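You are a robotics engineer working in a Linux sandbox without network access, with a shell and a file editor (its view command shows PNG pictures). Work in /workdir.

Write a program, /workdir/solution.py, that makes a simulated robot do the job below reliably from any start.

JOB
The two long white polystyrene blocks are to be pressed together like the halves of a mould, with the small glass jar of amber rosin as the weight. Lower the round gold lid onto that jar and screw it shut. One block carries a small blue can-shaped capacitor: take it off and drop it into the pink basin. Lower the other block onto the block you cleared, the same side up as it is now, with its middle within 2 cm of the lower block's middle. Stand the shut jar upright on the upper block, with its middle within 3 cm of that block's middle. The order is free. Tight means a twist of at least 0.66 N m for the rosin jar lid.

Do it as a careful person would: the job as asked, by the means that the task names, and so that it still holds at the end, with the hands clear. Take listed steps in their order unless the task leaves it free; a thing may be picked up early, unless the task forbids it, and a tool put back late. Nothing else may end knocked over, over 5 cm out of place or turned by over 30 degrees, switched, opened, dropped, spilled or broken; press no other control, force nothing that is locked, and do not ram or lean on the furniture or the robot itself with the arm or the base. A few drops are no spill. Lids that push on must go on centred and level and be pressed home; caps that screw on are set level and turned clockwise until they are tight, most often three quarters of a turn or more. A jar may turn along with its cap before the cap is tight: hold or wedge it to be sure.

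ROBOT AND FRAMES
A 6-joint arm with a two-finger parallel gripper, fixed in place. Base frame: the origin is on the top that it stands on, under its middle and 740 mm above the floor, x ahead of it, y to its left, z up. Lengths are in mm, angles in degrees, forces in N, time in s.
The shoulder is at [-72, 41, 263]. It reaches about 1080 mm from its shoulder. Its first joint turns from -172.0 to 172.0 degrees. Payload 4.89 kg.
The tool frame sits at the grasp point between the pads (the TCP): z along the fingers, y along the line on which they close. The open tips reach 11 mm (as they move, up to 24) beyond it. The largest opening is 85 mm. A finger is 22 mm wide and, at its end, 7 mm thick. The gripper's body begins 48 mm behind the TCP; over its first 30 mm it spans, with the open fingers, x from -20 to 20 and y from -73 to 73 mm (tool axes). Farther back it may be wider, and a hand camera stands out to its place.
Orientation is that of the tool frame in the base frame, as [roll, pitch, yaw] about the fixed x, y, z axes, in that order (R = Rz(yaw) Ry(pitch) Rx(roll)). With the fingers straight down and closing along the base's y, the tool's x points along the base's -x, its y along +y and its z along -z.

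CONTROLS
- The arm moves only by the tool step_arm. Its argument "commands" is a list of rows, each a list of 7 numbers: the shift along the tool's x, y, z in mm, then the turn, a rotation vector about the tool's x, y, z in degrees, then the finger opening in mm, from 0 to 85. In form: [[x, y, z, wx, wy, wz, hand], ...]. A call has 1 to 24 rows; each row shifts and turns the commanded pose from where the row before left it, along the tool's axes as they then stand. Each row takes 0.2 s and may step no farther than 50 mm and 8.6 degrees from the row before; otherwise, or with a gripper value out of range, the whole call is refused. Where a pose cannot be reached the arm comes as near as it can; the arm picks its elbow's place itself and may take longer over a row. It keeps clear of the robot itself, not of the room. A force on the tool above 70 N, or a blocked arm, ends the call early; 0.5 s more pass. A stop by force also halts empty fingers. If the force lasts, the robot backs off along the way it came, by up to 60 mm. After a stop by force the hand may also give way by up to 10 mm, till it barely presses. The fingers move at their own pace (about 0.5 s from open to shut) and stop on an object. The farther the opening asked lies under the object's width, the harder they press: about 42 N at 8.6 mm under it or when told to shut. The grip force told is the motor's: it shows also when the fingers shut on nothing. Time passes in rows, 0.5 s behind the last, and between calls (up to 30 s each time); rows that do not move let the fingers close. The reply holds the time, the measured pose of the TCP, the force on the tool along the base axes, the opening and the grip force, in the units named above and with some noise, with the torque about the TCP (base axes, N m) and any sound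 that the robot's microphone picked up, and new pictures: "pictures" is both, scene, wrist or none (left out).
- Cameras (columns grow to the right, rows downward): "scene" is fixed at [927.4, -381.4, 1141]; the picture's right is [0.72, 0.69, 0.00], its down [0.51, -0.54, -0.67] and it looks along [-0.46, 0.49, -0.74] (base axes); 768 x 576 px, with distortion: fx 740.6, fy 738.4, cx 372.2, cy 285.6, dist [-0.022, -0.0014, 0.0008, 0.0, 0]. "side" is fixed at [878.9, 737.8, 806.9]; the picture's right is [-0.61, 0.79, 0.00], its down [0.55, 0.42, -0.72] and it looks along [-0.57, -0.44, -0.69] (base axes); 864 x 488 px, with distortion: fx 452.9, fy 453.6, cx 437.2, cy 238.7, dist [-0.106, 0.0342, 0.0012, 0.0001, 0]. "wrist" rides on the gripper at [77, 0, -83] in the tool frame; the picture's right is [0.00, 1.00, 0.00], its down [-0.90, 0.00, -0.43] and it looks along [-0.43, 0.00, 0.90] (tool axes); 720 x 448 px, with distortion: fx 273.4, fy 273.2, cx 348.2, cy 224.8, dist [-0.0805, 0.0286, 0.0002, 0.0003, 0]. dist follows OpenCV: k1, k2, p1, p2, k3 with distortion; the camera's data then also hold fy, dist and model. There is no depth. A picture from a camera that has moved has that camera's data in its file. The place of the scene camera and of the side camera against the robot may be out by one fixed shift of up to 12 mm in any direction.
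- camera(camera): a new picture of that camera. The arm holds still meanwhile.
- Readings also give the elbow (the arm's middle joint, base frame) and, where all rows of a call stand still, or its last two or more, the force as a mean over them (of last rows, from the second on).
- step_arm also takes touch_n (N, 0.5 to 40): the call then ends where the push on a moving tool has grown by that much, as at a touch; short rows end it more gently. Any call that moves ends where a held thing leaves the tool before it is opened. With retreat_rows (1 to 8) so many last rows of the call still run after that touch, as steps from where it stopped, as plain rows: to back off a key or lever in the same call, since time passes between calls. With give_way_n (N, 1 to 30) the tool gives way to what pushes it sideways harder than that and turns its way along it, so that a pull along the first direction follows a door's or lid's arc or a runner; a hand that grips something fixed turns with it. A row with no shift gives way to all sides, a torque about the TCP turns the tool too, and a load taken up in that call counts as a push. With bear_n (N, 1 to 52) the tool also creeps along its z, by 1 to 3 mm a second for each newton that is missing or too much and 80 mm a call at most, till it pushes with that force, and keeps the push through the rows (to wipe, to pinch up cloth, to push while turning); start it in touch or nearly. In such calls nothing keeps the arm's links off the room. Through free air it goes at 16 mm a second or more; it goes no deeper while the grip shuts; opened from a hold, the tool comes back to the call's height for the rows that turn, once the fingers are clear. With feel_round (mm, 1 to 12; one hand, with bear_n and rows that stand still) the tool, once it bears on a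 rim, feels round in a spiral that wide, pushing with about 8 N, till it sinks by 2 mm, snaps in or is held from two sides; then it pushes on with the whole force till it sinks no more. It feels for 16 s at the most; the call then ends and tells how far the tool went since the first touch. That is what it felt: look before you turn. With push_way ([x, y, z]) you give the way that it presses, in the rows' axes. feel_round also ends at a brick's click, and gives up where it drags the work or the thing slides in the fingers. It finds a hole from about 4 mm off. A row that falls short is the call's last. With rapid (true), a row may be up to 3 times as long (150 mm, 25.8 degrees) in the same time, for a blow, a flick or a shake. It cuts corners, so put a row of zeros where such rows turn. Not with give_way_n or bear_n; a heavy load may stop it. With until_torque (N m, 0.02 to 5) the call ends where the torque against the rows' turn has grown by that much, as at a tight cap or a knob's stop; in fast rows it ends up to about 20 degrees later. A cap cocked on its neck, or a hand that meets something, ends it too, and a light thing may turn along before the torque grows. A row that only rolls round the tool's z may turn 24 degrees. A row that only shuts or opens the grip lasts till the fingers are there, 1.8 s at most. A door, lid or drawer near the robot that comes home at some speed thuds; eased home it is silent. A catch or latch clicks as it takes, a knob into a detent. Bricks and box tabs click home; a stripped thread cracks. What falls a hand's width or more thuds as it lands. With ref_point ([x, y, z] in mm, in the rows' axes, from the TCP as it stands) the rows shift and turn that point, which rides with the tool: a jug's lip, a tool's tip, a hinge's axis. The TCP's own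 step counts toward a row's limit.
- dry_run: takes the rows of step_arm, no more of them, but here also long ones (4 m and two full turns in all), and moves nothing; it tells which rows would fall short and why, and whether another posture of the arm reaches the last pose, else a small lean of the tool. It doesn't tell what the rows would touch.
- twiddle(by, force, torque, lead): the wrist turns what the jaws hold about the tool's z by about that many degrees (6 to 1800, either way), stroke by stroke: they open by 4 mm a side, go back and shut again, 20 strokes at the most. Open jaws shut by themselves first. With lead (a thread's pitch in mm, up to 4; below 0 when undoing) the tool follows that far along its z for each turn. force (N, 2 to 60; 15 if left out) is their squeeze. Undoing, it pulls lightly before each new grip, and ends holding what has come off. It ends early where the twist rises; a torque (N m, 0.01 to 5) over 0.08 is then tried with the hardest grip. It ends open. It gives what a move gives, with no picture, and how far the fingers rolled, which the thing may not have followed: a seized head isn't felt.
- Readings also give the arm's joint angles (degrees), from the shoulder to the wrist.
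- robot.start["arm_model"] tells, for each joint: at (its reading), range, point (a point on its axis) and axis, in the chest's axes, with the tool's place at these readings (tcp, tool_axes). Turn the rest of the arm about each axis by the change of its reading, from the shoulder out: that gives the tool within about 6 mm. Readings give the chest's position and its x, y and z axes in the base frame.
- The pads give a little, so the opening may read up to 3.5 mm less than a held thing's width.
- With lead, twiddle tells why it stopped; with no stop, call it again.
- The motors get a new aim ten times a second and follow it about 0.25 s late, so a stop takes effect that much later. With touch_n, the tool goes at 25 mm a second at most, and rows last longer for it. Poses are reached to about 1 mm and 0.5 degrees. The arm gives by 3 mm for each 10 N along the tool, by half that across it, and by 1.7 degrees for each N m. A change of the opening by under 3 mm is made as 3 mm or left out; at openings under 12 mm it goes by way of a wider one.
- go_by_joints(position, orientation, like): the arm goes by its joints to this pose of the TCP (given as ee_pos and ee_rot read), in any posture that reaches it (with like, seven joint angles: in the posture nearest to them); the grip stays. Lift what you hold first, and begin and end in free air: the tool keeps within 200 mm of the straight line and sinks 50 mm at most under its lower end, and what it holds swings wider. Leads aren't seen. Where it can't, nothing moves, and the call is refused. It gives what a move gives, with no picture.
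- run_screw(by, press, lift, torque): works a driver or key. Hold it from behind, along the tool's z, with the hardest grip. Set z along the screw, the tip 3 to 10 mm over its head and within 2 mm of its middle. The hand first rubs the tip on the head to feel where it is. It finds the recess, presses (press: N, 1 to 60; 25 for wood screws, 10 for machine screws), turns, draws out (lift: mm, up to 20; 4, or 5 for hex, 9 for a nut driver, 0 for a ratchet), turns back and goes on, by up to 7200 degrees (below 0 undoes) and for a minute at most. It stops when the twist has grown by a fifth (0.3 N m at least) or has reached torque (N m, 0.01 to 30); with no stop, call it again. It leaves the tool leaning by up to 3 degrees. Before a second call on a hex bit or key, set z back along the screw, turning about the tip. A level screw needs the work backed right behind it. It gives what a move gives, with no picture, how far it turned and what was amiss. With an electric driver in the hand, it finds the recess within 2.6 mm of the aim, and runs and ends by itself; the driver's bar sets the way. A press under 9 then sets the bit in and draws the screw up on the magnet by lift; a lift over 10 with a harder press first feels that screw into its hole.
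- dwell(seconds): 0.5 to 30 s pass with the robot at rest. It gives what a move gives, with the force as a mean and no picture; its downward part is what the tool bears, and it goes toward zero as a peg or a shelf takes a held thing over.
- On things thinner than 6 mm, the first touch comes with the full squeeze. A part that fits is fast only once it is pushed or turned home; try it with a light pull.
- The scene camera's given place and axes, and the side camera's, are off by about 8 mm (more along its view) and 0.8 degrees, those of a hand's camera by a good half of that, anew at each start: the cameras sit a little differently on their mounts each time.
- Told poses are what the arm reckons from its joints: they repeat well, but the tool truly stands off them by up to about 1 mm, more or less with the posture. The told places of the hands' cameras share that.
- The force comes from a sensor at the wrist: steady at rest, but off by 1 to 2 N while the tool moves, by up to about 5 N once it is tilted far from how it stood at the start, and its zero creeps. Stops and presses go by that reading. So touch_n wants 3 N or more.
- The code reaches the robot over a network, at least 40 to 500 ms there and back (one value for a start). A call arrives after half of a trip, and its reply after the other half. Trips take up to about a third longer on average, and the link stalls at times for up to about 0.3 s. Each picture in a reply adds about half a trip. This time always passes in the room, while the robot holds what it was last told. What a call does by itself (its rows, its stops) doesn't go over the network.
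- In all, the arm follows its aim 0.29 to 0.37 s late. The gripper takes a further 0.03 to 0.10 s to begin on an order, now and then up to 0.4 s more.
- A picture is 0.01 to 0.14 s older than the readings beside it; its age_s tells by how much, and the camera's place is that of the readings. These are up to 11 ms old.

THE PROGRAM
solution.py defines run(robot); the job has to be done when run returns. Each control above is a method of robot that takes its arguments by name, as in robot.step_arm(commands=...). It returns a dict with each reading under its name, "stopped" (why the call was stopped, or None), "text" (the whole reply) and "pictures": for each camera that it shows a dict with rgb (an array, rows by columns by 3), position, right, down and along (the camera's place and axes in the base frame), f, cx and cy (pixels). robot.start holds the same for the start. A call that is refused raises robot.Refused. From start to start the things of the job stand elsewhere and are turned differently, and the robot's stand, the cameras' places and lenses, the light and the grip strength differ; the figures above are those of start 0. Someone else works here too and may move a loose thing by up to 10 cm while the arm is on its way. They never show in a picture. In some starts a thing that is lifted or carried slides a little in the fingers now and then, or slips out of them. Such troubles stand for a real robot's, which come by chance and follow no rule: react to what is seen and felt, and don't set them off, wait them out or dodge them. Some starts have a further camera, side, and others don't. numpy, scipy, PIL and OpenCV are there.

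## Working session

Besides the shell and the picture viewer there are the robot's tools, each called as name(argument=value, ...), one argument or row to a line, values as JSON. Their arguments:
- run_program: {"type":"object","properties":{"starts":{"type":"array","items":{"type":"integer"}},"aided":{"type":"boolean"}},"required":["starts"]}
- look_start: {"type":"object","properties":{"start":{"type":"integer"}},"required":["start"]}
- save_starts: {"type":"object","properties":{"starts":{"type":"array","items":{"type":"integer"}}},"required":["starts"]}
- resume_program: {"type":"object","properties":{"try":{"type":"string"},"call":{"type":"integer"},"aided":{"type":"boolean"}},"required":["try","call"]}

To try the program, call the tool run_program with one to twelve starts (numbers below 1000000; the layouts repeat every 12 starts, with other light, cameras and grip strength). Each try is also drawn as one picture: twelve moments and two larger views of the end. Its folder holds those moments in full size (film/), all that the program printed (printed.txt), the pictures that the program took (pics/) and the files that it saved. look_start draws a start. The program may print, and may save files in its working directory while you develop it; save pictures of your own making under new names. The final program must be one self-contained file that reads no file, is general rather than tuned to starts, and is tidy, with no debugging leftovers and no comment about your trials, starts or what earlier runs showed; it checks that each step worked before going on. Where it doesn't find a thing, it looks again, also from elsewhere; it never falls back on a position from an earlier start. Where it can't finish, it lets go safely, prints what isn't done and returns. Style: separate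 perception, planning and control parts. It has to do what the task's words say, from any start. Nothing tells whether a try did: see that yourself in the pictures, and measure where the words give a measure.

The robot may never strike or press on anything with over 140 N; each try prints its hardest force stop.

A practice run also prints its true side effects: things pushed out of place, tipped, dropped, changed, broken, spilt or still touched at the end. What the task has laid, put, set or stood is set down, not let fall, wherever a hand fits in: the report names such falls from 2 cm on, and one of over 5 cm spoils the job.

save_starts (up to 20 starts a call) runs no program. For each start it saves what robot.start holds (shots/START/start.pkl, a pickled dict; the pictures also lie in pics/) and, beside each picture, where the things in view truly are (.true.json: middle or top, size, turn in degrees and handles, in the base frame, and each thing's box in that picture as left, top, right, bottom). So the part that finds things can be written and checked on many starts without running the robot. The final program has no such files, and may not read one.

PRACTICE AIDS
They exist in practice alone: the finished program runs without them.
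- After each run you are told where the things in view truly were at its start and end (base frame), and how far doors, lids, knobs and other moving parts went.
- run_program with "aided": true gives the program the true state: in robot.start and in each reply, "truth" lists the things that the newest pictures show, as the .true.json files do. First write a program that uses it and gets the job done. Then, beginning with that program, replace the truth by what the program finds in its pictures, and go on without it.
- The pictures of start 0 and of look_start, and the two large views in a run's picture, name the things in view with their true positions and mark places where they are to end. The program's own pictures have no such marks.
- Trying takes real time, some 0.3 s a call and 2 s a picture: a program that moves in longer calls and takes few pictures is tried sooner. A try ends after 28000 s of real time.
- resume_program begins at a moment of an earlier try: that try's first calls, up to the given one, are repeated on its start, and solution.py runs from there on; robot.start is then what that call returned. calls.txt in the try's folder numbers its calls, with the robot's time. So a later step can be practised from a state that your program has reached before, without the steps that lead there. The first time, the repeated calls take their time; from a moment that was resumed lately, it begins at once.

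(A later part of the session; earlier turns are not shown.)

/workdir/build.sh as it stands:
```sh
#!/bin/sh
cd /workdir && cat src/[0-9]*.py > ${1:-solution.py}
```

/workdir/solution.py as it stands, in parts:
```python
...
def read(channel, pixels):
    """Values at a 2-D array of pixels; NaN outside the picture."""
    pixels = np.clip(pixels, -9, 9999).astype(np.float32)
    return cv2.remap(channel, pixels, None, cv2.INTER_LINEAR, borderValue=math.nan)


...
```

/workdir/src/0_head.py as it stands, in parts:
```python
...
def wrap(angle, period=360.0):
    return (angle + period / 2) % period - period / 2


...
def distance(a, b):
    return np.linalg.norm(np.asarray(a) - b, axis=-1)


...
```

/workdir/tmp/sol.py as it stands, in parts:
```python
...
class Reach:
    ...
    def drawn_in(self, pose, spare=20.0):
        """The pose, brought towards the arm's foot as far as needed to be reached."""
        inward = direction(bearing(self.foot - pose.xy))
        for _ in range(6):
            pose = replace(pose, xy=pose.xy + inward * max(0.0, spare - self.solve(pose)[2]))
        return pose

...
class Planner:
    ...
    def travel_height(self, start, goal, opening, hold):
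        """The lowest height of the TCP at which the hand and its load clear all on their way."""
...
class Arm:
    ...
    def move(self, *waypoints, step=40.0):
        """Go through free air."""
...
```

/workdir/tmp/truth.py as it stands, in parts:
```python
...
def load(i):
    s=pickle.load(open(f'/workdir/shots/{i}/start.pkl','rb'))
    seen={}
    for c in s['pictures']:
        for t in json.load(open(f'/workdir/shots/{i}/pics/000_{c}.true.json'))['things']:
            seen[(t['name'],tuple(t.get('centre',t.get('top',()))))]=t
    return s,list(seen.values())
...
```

```bash
cd /workdir && cat src/4_job.py
```

```text
# ======================================================================================
# The job
# ======================================================================================

LOWER, UPPER, CAPACITOR = "lower block", "upper block", "capacitor"
OVERVIEW_HEIGHT = 340.0
TIGHT_TORQUE = 0.74         # asked of the wrist, with a margin over the 0.66 that counts as tight
RESTING_LID = 35.4          # height of the lid's underside when it lies on the jar's neck


class Job:
    """The steps of the job; each looks first, so that it can be taken up again after a setback."""

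    def __init__(self, robot):
        self.robot = robot
        self.reach = Reach(robot.start)
        self.arm = Arm(robot, self.reach)
        self.scene = Scene()
        self.things = self.scene.things
        self.planner = Planner(self.scene, self.reach)
        self.kinds = {LOWER: [BLOCK], UPPER: [BLOCK], CAPACITOR: [CAN, LYING_CAN],
                      "jar": [JAR], "lid": [LID], "basin": [BASIN]}
        self.last_seen = {}         # where to begin the search for a thing that is lost
        self.failed_grasps = []
        self.hold = None
        self.litter = None          # area covered in the basin before the capacitor went in

    # ---- moving and looking ----------------------------------------------------------

    def travel(self, goal):
        """Go up, across and down to a pose in free air."""
        start = self.arm.pose
        waypoints = [goal]
        if distance(start.xy, goal.xy) > 6 or abs(wrap(start.heading - goal.heading)) > 4:
            height = self.planner.travel_height(start, goal, self.arm.opening, self.hold)
            if not self.hold:
                height += 25
            waypoints = [self.reach.drawn_in(replace(start, z=height), 8)] * (height > start.z)
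            waypoints += [replace(goal, z=height)] * (height > goal.z) + [goal]
        self.arm.move(*waypoints, step=30.0 if self.hold else 45.0)
        self.check_hold()

    def view(self):
        screens = hand_solids(self.arm.pose, self.arm.opening)[:5]
        if self.hold:
            screens.append(self.hold.thing_at(self.arm.pose).solid)
        return View(self.arm.picture("wrist"), self.scene.mount, screens)

    def lose(self, name, xy):
        self.things.pop(name, None)
        self.last_seen[name] = xy

    def search_poses(self, name):
        """Where to look for a thing: where it was, where the fixed cameras put it, then all round."""
        if name in self.last_seen:
            pose = self.planner.viewpoint(self.last_seen[name], 280.0)
            yield from (pose, self.reach.rolled_to(pose, 110.0))
        known = [thing.xy for thing in self.scene.blocks()]
        cameras = [camera for camera in self.robot.start["pictures"] if camera != "wrist"]
        pictures = [self.arm.picture(camera) for camera in cameras + ["wrist"]]
        places = [lead.xy for lead in leads(pictures, self.kinds[name][0])
                  if not known or 100 < min(distance(known, lead.xy)) < 600][:3]
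        centre = known[0] if known else np.array(self.robot.start["ee_pos"][:2])
        for xy in places + [centre] + list(centre + circle(270.0, 6)):
            if distance(xy, self.reach.foot) > self.reach.NEAREST + 30:
                yield self.planner.viewpoint(xy, OVERVIEW_HEIGHT)

    def search(self, name):
        for pose in self.search_poses(name):
            self.travel(pose)
            view = self.view()
            self.scene.follow(view)
            if self.scene.seek([view], name, self.kinds[name], pose.xy, 400):
                return
        raise Setback(f"the {name} is nowhere to be seen")

    def examine(self, name, vantage):
        """See a thing from the pose that vantage gives for it, following it if it was moved."""
        for _ in range(5):
            if name not in self.things:
                self.search(name)
            before = self.things[name]
            self.travel(vantage(before))
            view = self.view()
            if name not in self.scene.follow(view):
                self.lose(name, before.xy)
            elif (distance(self.things[name].xy, before.xy) < 10
                  and abs(wrap(self.things[name].yaw - before.yaw, 180)) < 8):
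                return view
        raise Setback(f"the {name} could not be seen clearly")

    def examine_from_above(self, name, height, heading=None):
        return self.examine(name, lambda thing: self.planner.viewpoint(
            thing.xy, thing.top + height, heading))

    # ---- taking and setting down -----------------------------------------------------

    def check_hold(self):
        if self.hold and not self.arm.holds(self.hold.thing.kind):
            name, self.hold = self.hold.name, None
            self.lose(name, self.arm.pose.xy)
            raise Setback(f"the {name} slipped out of the fingers")

    def take(self, name):
        """Look at a thing from just over it, come down round it and grip it."""
        def hover(thing):
            return self.planner.grasp(name, self.failed_grasps)[0].raised(GRIPS[thing.kind].hover)

        self.arm.set_opening(85.0)
        self.examine(name, hover)
        thing = self.things[name]
        pose, opening = self.planner.grasp(name, self.failed_grasps)
        self.arm.order = opening
        self.travel(pose.raised(thing.kind.height - GRIPS[thing.kind].tips + 25))
        self.arm.settle(replace(pose, z=self.arm.pose.z), 1.0)
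        if thing.kind is LID:
            blocked = self.reach_round_lid(pose, opening)
        else:
            blocked = self.arm.feel_down(pose)
        if blocked or not self.arm.grip(thing.kind):
            self.failed_grasps.append(pose)
            self.arm.set_opening(opening)
            raise Setback(f"the fingers did not get round the {name}")
        pose = self.arm.pose
        along = direction(pose.heading)
        centred = replace(thing, xy=pose.xy + along * (along @ (thing.xy - pose.xy)))
        if thing.kind.half_length:
            centred = replace(centred, yaw=pose.heading)
        self.hold = Hold(name, centred, pose, opening)
        del self.things[name]

    def reach_round_lid(self, pose, opening):
        """The lid is so flat that the tips must find the bench; returns whether they were blocked."""
        swing = tip_reach(LID.width) - tip_reach(opening) + GRIPS[LID].tips
        touched = self.arm.feel_down(pose.raised(-swing - 3))
        if self.arm.pose.z > pose.z - swing + 3.5:
            return True
        self.arm.rise(swing if touched else swing + 3)
        return False

    def lower_onto(self, pose, early=10.0, force=5.0):
        """Carry the held thing over pose and lower it until it is borne."""
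        self.travel(pose.raised(early + 8))
        self.arm.settle(pose.raised(early + 8))
        touched = self.arm.feel_down(pose.raised(-4), force)
        self.check_hold()
        if not touched or self.arm.pose.z > pose.z + early:
            raise Setback(f"the {self.hold.name} did not come to rest where it should")

    def let_go(self, z):
        """Open the fingers on a thing that now stands at height z, and lift them clear of it."""
        hold, self.hold = self.hold, None
        self.things[hold.name] = replace(hold.thing_at(self.arm.pose), z=z)
        self.arm.set_opening(hold.opening)
        self.arm.rise(hold.thing.kind.height - GRIPS[hold.thing.kind].tips + 30)

    def set_down(self, xy, z, headings=range(0, 360, 15)):
        self.lower_onto(self.planner.release(self.hold, xy, z, headings))
        self.let_go(z)

    def shift_to_free_spot(self, name, turning):
        self.take(name)
        thing = self.hold.thing
        self.set_down(self.planner.free_spot(name, thing.kind, thing.xy, turning), 0.0)

    def free_hand(self):
        """Put back what is held, or set it down where it is, and lift the hand clear."""
        self.arm.unload()
        if self.hold:
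            try:
                self.arm.rest()
                self.check_hold()
                hold = self.hold
                self.arm.rise(15)
                self.lower_onto(hold.pose, early=25.0)
                self.let_go(hold.thing.z)
            except Setback:
                if self.hold:
                    hold, self.hold = self.hold, None
                    self.arm.feel_down(replace(self.arm.pose, z=hold.pose.z - hold.thing.z - 3))
                    self.arm.set_opening(hold.opening)
                    self.lose(hold.name, self.arm.pose.xy)
        pose = self.arm.pose
        if pose.z < 270:
            self.arm.move(self.reach.drawn_in(replace(pose, z=270.0), 8))

    # ---- the steps -------------------------------------------------------------------

    def survey(self):
        """Find the things, and find from them how the hand camera truly sits."""
        self.arm.set_opening(85.0)
        for name in (LOWER, UPPER):
            if name not in self.things:
                if not self.scene.seek([self.view()], name, [BLOCK], self.arm.pose.xy, 400):
                    self.search(name)
        for _ in range(2):
            view = self.examine_from_above(LOWER, 200.0)
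            if self.scene.seek([view], CAPACITOR, [CAN], self.things[LOWER].xy, 135):
                if self.things[CAPACITOR].z and self.things[LOWER].gap(self.things[CAPACITOR].xy) < 5:
                    break
                del self.things[CAPACITOR]
            self.things[LOWER], self.things[UPPER] = self.things[UPPER], self.things[LOWER]
        else:
            raise Setback("neither block shows the capacitor")

        views = []
        for pose in self.planner.calibration_poses(self.things[LOWER]):
            self.travel(pose)
            views.append(self.view())
            self.scene.follow(views[-1])
        for name in ("jar", "lid"):
            self.scene.seek(views, name, self.kinds[name], self.things[LOWER].xy, 450)
        mount, agreement = calibrate(views, self.scene.others(CAPACITOR, "basin"))
        print("mount", mount, agreement, self.things)
        if agreement < 0.8:
            raise Setback("the views of the things do not agree")
        self.scene.mount = mount
        self.scene.bare = BareMap(self.things[LOWER].xy)
        for view in views:
            self.scene.follow(view)
        for name in ("jar", "lid", "basin"):
            if name not in self.things:
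                self.search(name)

    def look_into_basin(self):
        """The hand camera faces the blocks, away from whatever stands behind the basin."""
        def vantage(basin):
            heading = bearing(self.scene.blocks()[0].xy - basin.xy)
            return self.planner.viewpoint(basin.xy - 25 * direction(heading), 300.0, heading)

        view = self.examine("basin", vantage)
        return basin_contents(view, self.things["basin"])

    def clear_block(self):
        """Take the capacitor off its block and drop it into the basin from low down."""
        if CAPACITOR in self.things or self.litter is None:
            self.litter, spot = self.look_into_basin()
        else:
            litter, spot = self.look_into_basin()
            if litter > self.litter + 200:
                return
        basin, heading = self.things["basin"], self.arm.pose.heading
        self.take(CAPACITOR)
        self.travel(self.hold.pose_for(basin.xy, BASIN.height + 60, heading))
        self.scene.follow(self.view())
        spot = spot + self.things["basin"].xy - basin.xy
        pose = self.hold.pose_for(spot, 18.0, heading)
        self.travel(pose.raised(BASIN.height))
        self.arm.feel_down(pose)
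        self.check_hold()
        self.hold = None
        self.arm.set_opening(CAN.width + 14)
        self.arm.rise(BASIN.height + 40, 40.0)
        self.arm.order = 85.0
        self.last_seen[CAPACITOR] = spot
        litter = self.look_into_basin()[0]
        print("litter", self.litter, litter)
        if litter < self.litter + 200:
            raise Setback("the capacitor is not to be seen in the basin")

    def has_room(self, name, turning):
        thing = self.things[name]
        return thing.z == 0 and self.planner.slack(name, thing.kind, thing.xy, turning) > -4

    def make_room(self, name, turning):
        """Bring a thing to where the upright hand can work on it, unless it is there already."""
        for _ in range(3):
            self.examine_from_above(name, 170.0)
            if self.has_room(name, turning):
                return
            self.shift_to_free_spot(name, turning)
        raise Setback(f"the {name} has no room round it")

    def put_lid_on(self):
        """Lower the lid onto the jar's neck and keep hold of it."""
        self.make_room("jar", turning=True)
        if self.planner.grasp("lid")[0].lean if "lid" in self.things else False:
            self.shift_to_free_spot("lid", turning=False)
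        self.take("lid")
        if abs(self.hold.pose.lean) > 3:
            raise Setback("the lid is out of the upright hand's reach")

        def overhead(jar):
            pose = self.reach.rolled_to(Pose(jar.xy, 125.0, 0.0), -100.0)
            return replace(pose, xy=jar.xy - 77 * direction(pose.heading))

        self.examine("jar", overhead)
        if not self.has_room("jar", turning=True):
            raise Setback("the jar has been moved to where it cannot be shut")
        jar = self.things["jar"]
        pose = self.hold.pose_for(jar.xy, RESTING_LID, self.arm.pose.heading)
        self.lower_onto(pose, early=6.0, force=4.0)
        print("lid on", self.arm.pose, pose)
        self.hold = None
        self.kinds["jar"] = [SHUT_JAR]
        self.things["jar"] = replace(jar, kind=SHUT_JAR)

    def screw_down(self):
        """Turn the gripped lid, stroke by stroke, until it meets its seat; then let go of it."""
        for _ in range(4):
            before = self.arm.pose
            seated = self.arm.run_down(min(240.0, 160.0 - self.reach.roll(before)))
            print("run down", seated, wrap(before.heading - self.arm.pose.heading), self.arm.pose)
            self.arm.set_opening(GRIPS[LID].openings[0])
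            if seated:
                return
            self.arm.move(self.reach.rolled_to(self.arm.pose.raised(1.0), -120.0))
            if not self.arm.grip(LID):
                break
        raise Setback("the lid does not come up against its seat")

    def tighten(self):
        """Press the jar to the bench with the fingertips on its lid and turn until it is tight."""
        opening, depth = 47.0, 16.0
        for _ in range(6):
            jar = self.things["jar"]
            pose = self.reach.rolled_to(Pose(jar.xy, jar.top + tip_reach(opening), 0.0), -100.0)
            self.arm.move(replace(self.arm.pose, z=pose.z + 12))
            self.arm.set_opening(opening)
            self.arm.move(pose.raised(10))
            self.arm.settle(pose.raised(10), 1.0)
            if not self.arm.feel_down(pose.raised(-4)) or self.arm.pose.z > pose.z + 3:
                raise Setback("the lid does not sit level on the jar")
            print("top", self.arm.pose.z - pose.z)
            tight, too_hard = self.arm.press_and_twist(depth, TIGHT_TORQUE)
            self.arm.rise(20)
            if tight:
                return
            depth += -1.0 if too_hard else 2.0
            self.arm.order = 85.0
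            self.make_room("jar", turning=True)
        raise Setback("the lid did not get tight")

    def shut_jar(self):
        self.put_lid_on()
        self.screw_down()
        self.tighten()

    def stack_offset(self):
        """How far the upper block is from the middle of the lower; infinite if it is not on it."""
        lower, upper = self.things.get(LOWER), self.things.get(UPPER)
        if lower and upper and upper.z == lower.top:
            return distance(lower.xy, upper.xy)
        return math.inf

    def examine_stack(self):
        """From the side, where the lower block shows under the upper."""
        def vantage(block):
            inward = bearing(self.reach.foot - block.xy)
            across = inward + wrap(block.yaw + 90 - inward, 180)
            return self.planner.viewpoint(block.xy + 100 * direction(across), 330.0, across)

        self.examine(UPPER, vantage)
        self.examine(LOWER, vantage)

    def stack_blocks(self):
        """Lower the free block onto the cleared one."""
        self.take(UPPER)

        def beside(lower):
            side = lower.yaw + 90
            side += 180 * (direction(side) @ (self.hold.thing.xy - lower.xy) < 0)
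            pose = self.planner.release(self.hold, lower.xy, lower.top, (lower.yaw, lower.yaw + 180))
            return replace(pose, xy=pose.xy + 150 * direction(side), z=pose.z + 50)

        self.examine(LOWER, beside)
        lower = self.things[LOWER]
        self.set_down(lower.xy, lower.top, (lower.yaw, lower.yaw + 180))
        self.arm.order = 85.0
        self.examine_stack()
        print("stack", self.stack_offset())
        if self.stack_offset() > 10:
            raise Setback("the upper block does not sit on the middle of the lower")

    def weigh_down(self):
        """Stand the shut jar on the middle of the upper block."""
        self.take("jar")

        def across(block):
            return block.yaw + 90, block.yaw - 90

        self.examine(UPPER, lambda block: self.planner.release(
            self.hold, block.xy, block.top, across(block)).raised(60))
        upper = self.things[UPPER]
        self.set_down(upper.xy, upper.top, across(upper))
        self.examine_from_above("jar", 130.0, self.arm.pose.heading)
        self.examine_stack()
        jar, upper = self.things["jar"], self.things[UPPER]
        print("end", distance(jar.xy, upper.xy), jar.z, self.stack_offset())
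        if jar.z != upper.top or distance(jar.xy, upper.xy) > 15:
            raise Setback("the jar does not stand on the middle of the upper block")

    def attempt(self, step, tries=4):
        """Take a step, again after each setback; returns whether it worked."""
        for _ in range(tries):
            try:
                step()
                return True
            except Setback as setback:
                print(f"{step.__name__}: {setback}")
                try:
                    self.free_hand()
                except Setback as second:
                    print(f"freeing the hand: {second}")
        return False


def run(robot):
    job = Job(robot)
    steps = [(job.survey, "finding the things"),
             (job.clear_block, "dropping the capacitor into the basin"),
             (job.shut_jar, "screwing the lid tight on the jar"),
             (job.stack_blocks, "stacking the blocks"),
             (job.weigh_down, "standing the jar on the blocks")]
    for done, (step, _) in enumerate(steps):
        if not job.attempt(step):
            print("Not done: " + "; ".join(what for _, what in steps[done:]) + ".")
            return
    print("The job is done.")
```

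```bash
cd /workdir && ./build.sh && python -c "import ast;ast.parse(open('solution.py').read())" && ls runs | tail -3
```

```text
013_start21
013_start22
013_start23
```

run_program(
  starts=[4],
)

```text
start 4: the program crashed; ended at 1 s after 2 calls; force stops 0; side effects: none; picture: runs/014_start4/film.png
truly, at the start (base frame, mm): rosin jar middle [469.0, 533.0, 21.0], turned -53.0 degrees; dead capacitor middle [368.0, 368.0, 108.0], turned -135.0 degrees; scrap basin middle [392.0, -24.0, 52.0], turned -135.0 degrees; polystyrene packing block middle [276.0, 286.0, 45.0], turned -135.0 degrees; polystyrene packing block middle [368.0, 368.0, 45.0], turned -135.0 degrees
truly, at the end (base frame, mm): rosin jar middle [469.0, 533.0, 21.0], turned -53.0 degrees; dead capacitor middle [368.0, 368.0, 108.0], turned -135.0 degrees; scrap basin middle [392.0, -24.0, 52.0], turned -135.0 degrees; polystyrene packing block middle [276.0, 286.0, 45.0], turned -135.0 degrees; polystyrene packing block middle [368.0, 368.0, 45.0], turned -135.0 degrees
Traceback (most recent call last):
  File "solution.py", line 1383, in run
    if not job.attempt(step):
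           ~~~~~~~~~~~^^^^^^
  File "solution.py", line 1364, in attempt
    step()
    ~~~~^^
  File "solution.py", line 1164, in survey
    view = self.examine_from_above(LOWER, 200.0)
  File "solution.py", line 1060, in examine_from_above
    return self.examine(name, lambda thing: self.planner.viewpoint(
           ~~~~~~~~~~~~^^^^^^^^^^^^^^^^^^^^^^^^^^^^^^^^^^^^^^^^^^^^
  File "solution.py", line 1050, in examine
    self.travel(vantage(before))
    ~~~~~~~~~~~^^^^^^^^^^^^^^^^^
  File "solution.py", line 1005, in travel
    waypoints = [self.reach.drawn_in(replace(start, z=height), 8)] * (height > start.z)
                ~~~~~~~~~~~~~~~~~~~~~~~~~~~~~~~~~~~~~~~~~~~~~~~~~~~^~~~~~~~~~~~~~~~~~~~
TypeError: can't multiply sequence by non-int of type 'numpy.bool'
```

```bash
cd /workdir && python - <<'E'
import re
p='src/4_job.py'; s=open(p).read()
s=s.replace('''        waypoints = [goal]
        if distance(start.xy, goal.xy) > 6 or abs(wrap(start.heading - goal.heading)) > 4:
            height = self.planner.travel_height(start, goal, self.arm.opening, self.hold)
            if not self.hold:
                height += 25
            waypoints = [self.reach.drawn_in(replace(start, z=height), 8)] * (height > start.z)
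            waypoints += [replace(goal, z=height)] * (height > goal.z) + [goal]
        self.arm.move(*waypoints, step=30.0 if self.hold else 45.0)
''','''        waypoints = []
        if distance(start.xy, goal.xy) > 6 or abs(wrap(start.heading - goal.heading)) > 4:
            height = self.planner.travel_height(start, goal, self.arm.opening, self.hold)
            if not self.hold:
                height += 25
            if height > start.z:
                waypoints.append(self.reach.drawn_in(replace(start, z=height), 8))
            if height > goal.z:
                waypoints.append(replace(goal, z=height))
        self.arm.move(*waypoints, goal, step=30.0 if self.hold else 45.0)
''')
open(p,'w').write(s)
E
cat runs/013_start12/calls.txt | head -5; ls runs/013_start12 runs/013_start12/pics | head -30; python - <<'E'
import json,glob
f=sorted(glob.glob('/workdir/shots/4/pics/*scene.true.json'))[0]
print(json.dumps(json.load(open(f)))[:1500])
E
```

```text
1 1.9 s step_arm
2 2.0 s camera
3 5.2 s step_arm
4 5.2 s camera
5 6.6 s step_arm
runs/013_start12:
calls.txt
film
film.png
log.pkl
pics
printed.txt
solution.py

runs/013_start12/pics:
000_scene.json
000_scene.png
000_side.json
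000_side.png
000_wrist.json
000_wrist.png
002_wrist.json
002_wrist.png
005_wrist.json
005_wrist.png
007_wrist.json
007_wrist.png
010_wrist.json
010_wrist.png
012_wrist.json
012_wrist.png
016_wrist.json
016_wrist.png
018_wrist.json
018_wrist.png
{"time_s": 0.0, "things": [{"name": "rosin jar", "centre": [469.0, 533.0, 21.0], "size": [64.0, 64.0, 41.0], "yaw": -53.0, "tilt": 0, "foot_top_z": [0.0, 41.0], "box": [560, 292, 600, 328]}, {"name": "dead capacitor", "centre": [368.0, 368.0, 108.0], "size": [25.0, 25.0, 36.0], "yaw": -135.0, "tilt": 0, "foot_top_z": [90.0, 126.0], "box": [474, 270, 492, 296]}, {"name": "scrap basin", "centre": [392.0, -24.0, 52.0], "size": [290.0, 283.0, 103.0], "yaw": -135.0, "tilt": 0, "foot_top_z": [0.0, 103.0], "box": [192, 338, 403, 509]}, {"name": "polystyrene packing block", "centre": [276.0, 286.0, 45.0], "size": [60.0, 260.0, 90.0], "yaw": -135.0, "tilt": 0, "foot_top_z": [0.0, 90.0], "box": [386, 237, 431, 373]}, {"name": "polystyrene packing block", "centre": [368.0, 368.0, 45.0], "size": [60.0, 260.0, 90.0], "yaw": -135.0, "tilt": 0, "foot_top_z": [0.0, 90.0], "box": [459, 244, 502, 383]}]}
```

```bash
cd /workdir && cat > src/dev_trace.py <<'E'


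# ---- development trace (not part of the final program) ----
import inspect as _inspect
import time as _time
_run = run


class _Traced:
    def __init__(self, robot):
        self._robot, self.start, self.Refused = robot, robot.start, robot.Refused
        self._n = 0
        self._file = open("trace.txt", "w")
        self._cpu = _time.process_time()

    def _note(self, text):
        names = [f.function for f in _inspect.stack(0)[2:] if f.filename.endswith("solution.py")]
        names = [n for n in names if n not in ("send", "picture", "attempt", "run", "<lambda>")]
        cpu = _time.process_time() - self._cpu
        self._n += 1
        self._file.write(f"{self._n:3d} cpu{cpu:4.1f} {'>'.join(names[::-1])}: {text}\n")
        self._file.flush()
        self._cpu = _time.process_time()

    def step_arm(self, commands, **options):
        r = self._robot.step_arm(commands=commands, **options)
        self._note(f"t={r['time_s']} n={len(commands)} {options or ''} p={r['ee_pos']} r={r['ee_rot']} F={r['contact_force']} "
                   f"Tz={r['torque'][2]} o={r['opening']}/{r['grasp_force']} {(r['stopped'] or '')[:50]}"
                   + (" SOUND " + str(r.get('sound') or r.get('sounds') or r.get('heard')) if ('sound' in r['text'] or 'heard' in r['text'] or 'thud' in r['text']) else ""))
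        return r

    def camera(self, camera):
        r = self._robot.camera(camera=camera)
        truth = r.get("truth")
        text = camera
        if truth:
            things = truth["things"] if isinstance(truth, dict) else truth
            text += " " + "; ".join(f"{t['name'][:9]} {t['centre']} y{t['yaw']} t{t['tilt']}" for t in things)
        self._note(text)
        return r


def run(robot):
    _run(_Traced(robot))
E
cat > build.sh <<'E'
#!/bin/sh
# build.sh [out]   final build;   DEV=1 build.sh   with the call trace
cd /workdir && cat src/[0-9]*.py > ${1:-solution.py}
[ -n "$DEV" ] && cat src/dev_trace.py >> ${1:-solution.py}
exit 0
E
DEV=1 ./build.sh; python -m pyflakes solution.py 2>/dev/null | head
```

```text
(no output)
```

run_program(
  starts=[4],
  aided=true,
)

```text
start 4: the program crashed; ended at 5 s after 4 calls; force stops 0; side effects: none; picture: runs/015_start4/film.png
truly, at the start (base frame, mm): rosin jar middle [469.0, 533.0, 21.0], turned -53.0 degrees; dead capacitor middle [368.0, 368.0, 108.0], turned -135.0 degrees; scrap basin middle [392.0, -24.0, 52.0], turned -135.0 degrees; polystyrene packing block middle [276.0, 286.0, 45.0], turned -135.0 degrees; polystyrene packing block middle [368.0, 368.0, 45.0], turned -135.0 degrees
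truly, at the end (base frame, mm): rosin jar middle [469.0, 533.0, 21.0], turned -53.0 degrees; dead capacitor middle [368.0, 368.0, 108.0], turned -135.0 degrees; scrap basin middle [392.0, -24.0, 52.0], turned -135.0 degrees; polystyrene packing block middle [276.0, 286.0, 45.0], turned -135.0 degrees; polystyrene packing block middle [368.0, 368.0, 45.0], turned -135.0 degrees; memory stick middle [483.0, 250.0, 35.0], turned -135.0 degrees; usb hub middle [463.0, 230.0, 9.0], turned -135.0 degrees; old heat sink middle [378.0, 12.0, 13.0], turned -150.0 degrees; hub cable middle [497.0, 50.0, 7.0]; black wire offcut middle [491.0, -11.0, 63.0]; sponge middle [180.0, -53.0, 16.0]; scrap circuit board middle [424.0, -24.0, 9.0], turned -110.0 degrees
Traceback (most recent call last):
  File "solution.py", line 1432, in run
    _run(_Traced(robot))
    ~~~~^^^^^^^^^^^^^^^^
  File "solution.py", line 1385, in run
    if not job.attempt(step):
           ~~~~~~~~~~~^^^^^^
  File "solution.py", line 1366, in attempt
    step()
    ~~~~^^
  File "solution.py", line 1166, in survey
    view = self.examine_from_above(LOWER, 200.0)
  File "solution.py", line 1062, in examine_from_above
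    return self.examine(name, lambda thing: self.planner.viewpoint(
           ~~~~~~~~~~~~^^^^^^^^^^^^^^^^^^^^^^^^^^^^^^^^^^^^^^^^^^^^
  File "solution.py", line 1053, in examine
    view = self.view()
  File "solution.py", line 1016, in view
    return View(self.arm.picture("wrist"), self.scene.mount, screens)
                ~~~~~~~~~~~~~~~~^^^^^^^^^
  File "solution.py", line 867, in picture
    return self.robot.camera(camera=camera)["pictures"][camera]
           ~~~~~~~~~~~~~~~~~^^^^^^^^^^^^^^^
  File "solution.py", line 1426, in camera
    text += " " + "; ".join(f"{t['name'][:9]} {t['centre']} y{t['yaw']} t{t['tilt']}" for t in things)
                  ~~~~~~~~~^^^^^^^^^^^^^^^^^^^^^^^^^^^^^^^^^^^^^^^^^^^^^^^^^^^^^^^^^^^^^^^^^^^^^^^^^^^
  File "solution.py", line 1426, in <genexpr>
    text += " " + "; ".join(f"{t['name'][:9]} {t['centre']} y{t['yaw']} t{t['tilt']}" for t in things)
                                                              ~^^^^^^^
KeyError: 'yaw'
```

```bash
cd /workdir && python - <<'E'
p='src/dev_trace.py'; s=open(p).read()
s=s.replace("""f"{t['name'][:9]} {t['centre']} y{t['yaw']} t{t['tilt']}" for t in things)""","""f"{t['name'][:9]} {t.get('centre')} y{t.get('yaw')} t{t.get('tilt')}" for t in things
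                                    if any(k in t['name'] for k in ('jar', 'capac', 'block', 'basin')))""")
open(p,'w').write(s)
E
DEV=1 ./build.sh
```

```text
(no output)
```

run_program(
  starts=[4],
  aided=true,
)

```text
start 4: the program ran to its end; ended at 315 s after 175 calls; force stops 4, the hardest at 74 N; side effects: none; picture: runs/016_start4/film.png
truly, at the start (base frame, mm): rosin jar middle [469.0, 533.0, 21.0], turned -53.0 degrees; dead capacitor middle [368.0, 368.0, 108.0], turned -135.0 degrees; scrap basin middle [392.0, -24.0, 52.0], turned -135.0 degrees; polystyrene packing block middle [276.0, 286.0, 45.0], turned -135.0 degrees; polystyrene packing block middle [368.0, 368.0, 45.0], turned -135.0 degrees
truly, at the end (base frame, mm): rosin jar middle [492.0, 560.0, 21.0], turned -174.0 degrees; dead capacitor middle [362.0, -38.0, 22.0], turned 107.0 degrees; scrap basin middle [392.0, -24.0, 52.0], turned -135.0 degrees; polystyrene packing block middle [276.0, 286.0, 45.0], turned -135.0 degrees; polystyrene packing block middle [368.0, 368.0, 45.0], turned -135.0 degrees; black wire offcut middle [491.0, -11.0, 63.0]; memory stick middle [483.0, 250.0, 35.0], turned -135.0 degrees; hub cable middle [497.0, 50.0, 7.0]; usb hub middle [463.0, 230.0, 9.0], turned -135.0 degrees; touch screen middle [642.0, 160.0, 25.0], turned -139.0 degrees; screen cable middle [550.0, 38.0, 7.0]; touch screen cable middle [559.0, 23.0, 11.0]; old heat sink middle [378.0, 12.0, 13.0], turned -150.0 degrees; scrap circuit board middle [424.0, -24.0, 9.0], turned -110.0 degrees; touch screen usb plug middle [637.0, -65.0, 34.0], turned -147.0 degrees; sound jack plug middle [605.0, -95.0, 40.0], turned -147.0 degrees
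truly, parts that move: up arrow key slides from 0 (shut) to 1 (open) mm: -0 at the start, -0 to -0 on the way, -0 at the end; slash key slides from 0 (shut) to 1 (open) mm: -0 at the start, -0 to -0 on the way, -0 at the end; close bracket key slides from 0 (shut) to 1 (open) mm: -0 at the start, -0 to -0 on the way, -0 at the end; enter key slides from 0 (shut) to 1 (open) mm: -0 at the start, -0 to -0 on the way, -0 at the end; equals key slides from 0 (shut) to 1 (open) mm: -0 at the start, -0 to -0 on the way, -0 at the end; lamp switch slides from 0 (shut) to 12 (open) mm: 12 at the start, 12 to 12 on the way, 12 at the end; forward arrow key slides from 0 (shut) to 1 (open) mm: -0 at the start, -0 to -0 on the way, -0 at the end; quote key slides from 0 (shut) to 1 (open) mm: -0 at the start, -0 to -0 on the way, -0 at the end
 0.05431753 -0.14192581 -0.11045863] 0.9637809187279152 {'lower block': Thing(kind=Kind(half_length=130.0, half_width=30.0, radius=0.0, height=90.0), xy=array([362.53737788, 368.98960602]), z=0.0, yaw=np.float64(135.05642854926344)), 'upper block': Thing(kind=Kind(half_length=130.0, half_width=30.0, radius=0.0, height=90.0), xy=array([271.80941335, 288.08603626]), z=0.0, yaw=np.float64(135.07596231494134)), 'capacitor': Thing(kind=Kind(half_length=0.0, half_width=0.0, radius=12.5, height=36.0), xy=array([365.2572166 , 366.84817037]), z=90.0, yaw=np.float64(-0.002091027192205425)), 'jar': Thing(kind=Kind(half_length=0.0, half_width=0.0, radius=32.0, height=41.0), xy=array([472.49521825, 533.56923359]), z=0.0, yaw=np.float64(-0.0006966402898360836)), 'lid': Thing(kind=Kind(half_length=0.0, half_width=0.0, radius=28.5, height=9.0), xy=array([584.36882233, 514.39961506]), z=0.0, yaw=np.float64(0.0006805282168459163))}
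litter 3764.0 4124.0
lid on Pose(xy=array([469. , 534.1]), z=55.1, heading=-39.20000000000002, lean=0.3999999999999999) Pose(xy=array([469.04449056, 533.68060319]), z=55.3, heading=-39.19930187326139, lean=0.19999999999999998)
run down True 87.40034906709093 Pose(xy=array([471.4, 534.9]), z=54.1, heading=233.39965093290908, lean=-0.10000060923669547)
top -0.2471197392082729
twist 16.0 [473.1, 537.6, 66.4] [-5.9, -6.6, 68.1] [-0.28, 0.25, 0.42] 19.2 
top -0.34711973920828143
twist 18.0 [476.5, 539.3, 67.1] [-2.1, -0.6, 8.1] [-0.1, 0.0, -0.04] 22.4 stopped in row 8: the force on the tool passed its limit at 71 N (the readings are from af
top -0.5471197392082701
twist 17.0 [479.4, 544.1, 67.3] [-2.6, -0.5, 6.5] [-0.06, 0.01, -0.01] 14.8 stopped in row 10: the force on the tool passed its limit at 72 N (the readings are from a
top -0.34711973920828143
twist 16.0 [486.4, 549.6, 66.2] [-3.0, -3.8, 66.5] [-0.47, 0.22, 0.28] 19.6 
top -0.34711973920828143
twist 18.0 [487.7, 552.0, 67.0] [-1.1, -0.1, 6.7] [-0.09, 0.09, -0.06] 21.6 stopped in row 8: the force on the tool passed its limit at 72 N (the readings are from af
top -0.5471197392082701
twist 17.0 [492.2, 558.0, 66.9] [-0.8, 1.3, 1.3] [-0.18, -0.11, 0.0] 22.8 stopped in row 10: the force on the tool passed its limit at 74 N (the readings are from a
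shut_jar: the lid did not get tight
shut_jar: the lid is nowhere to be seen
shut_jar: the lid is nowhere to be seen
shut_jar: the lid is nowhere to be seen
Not done: screwing the lid tight on the jar; stacking the blocks; standing the jar on the blocks.
```

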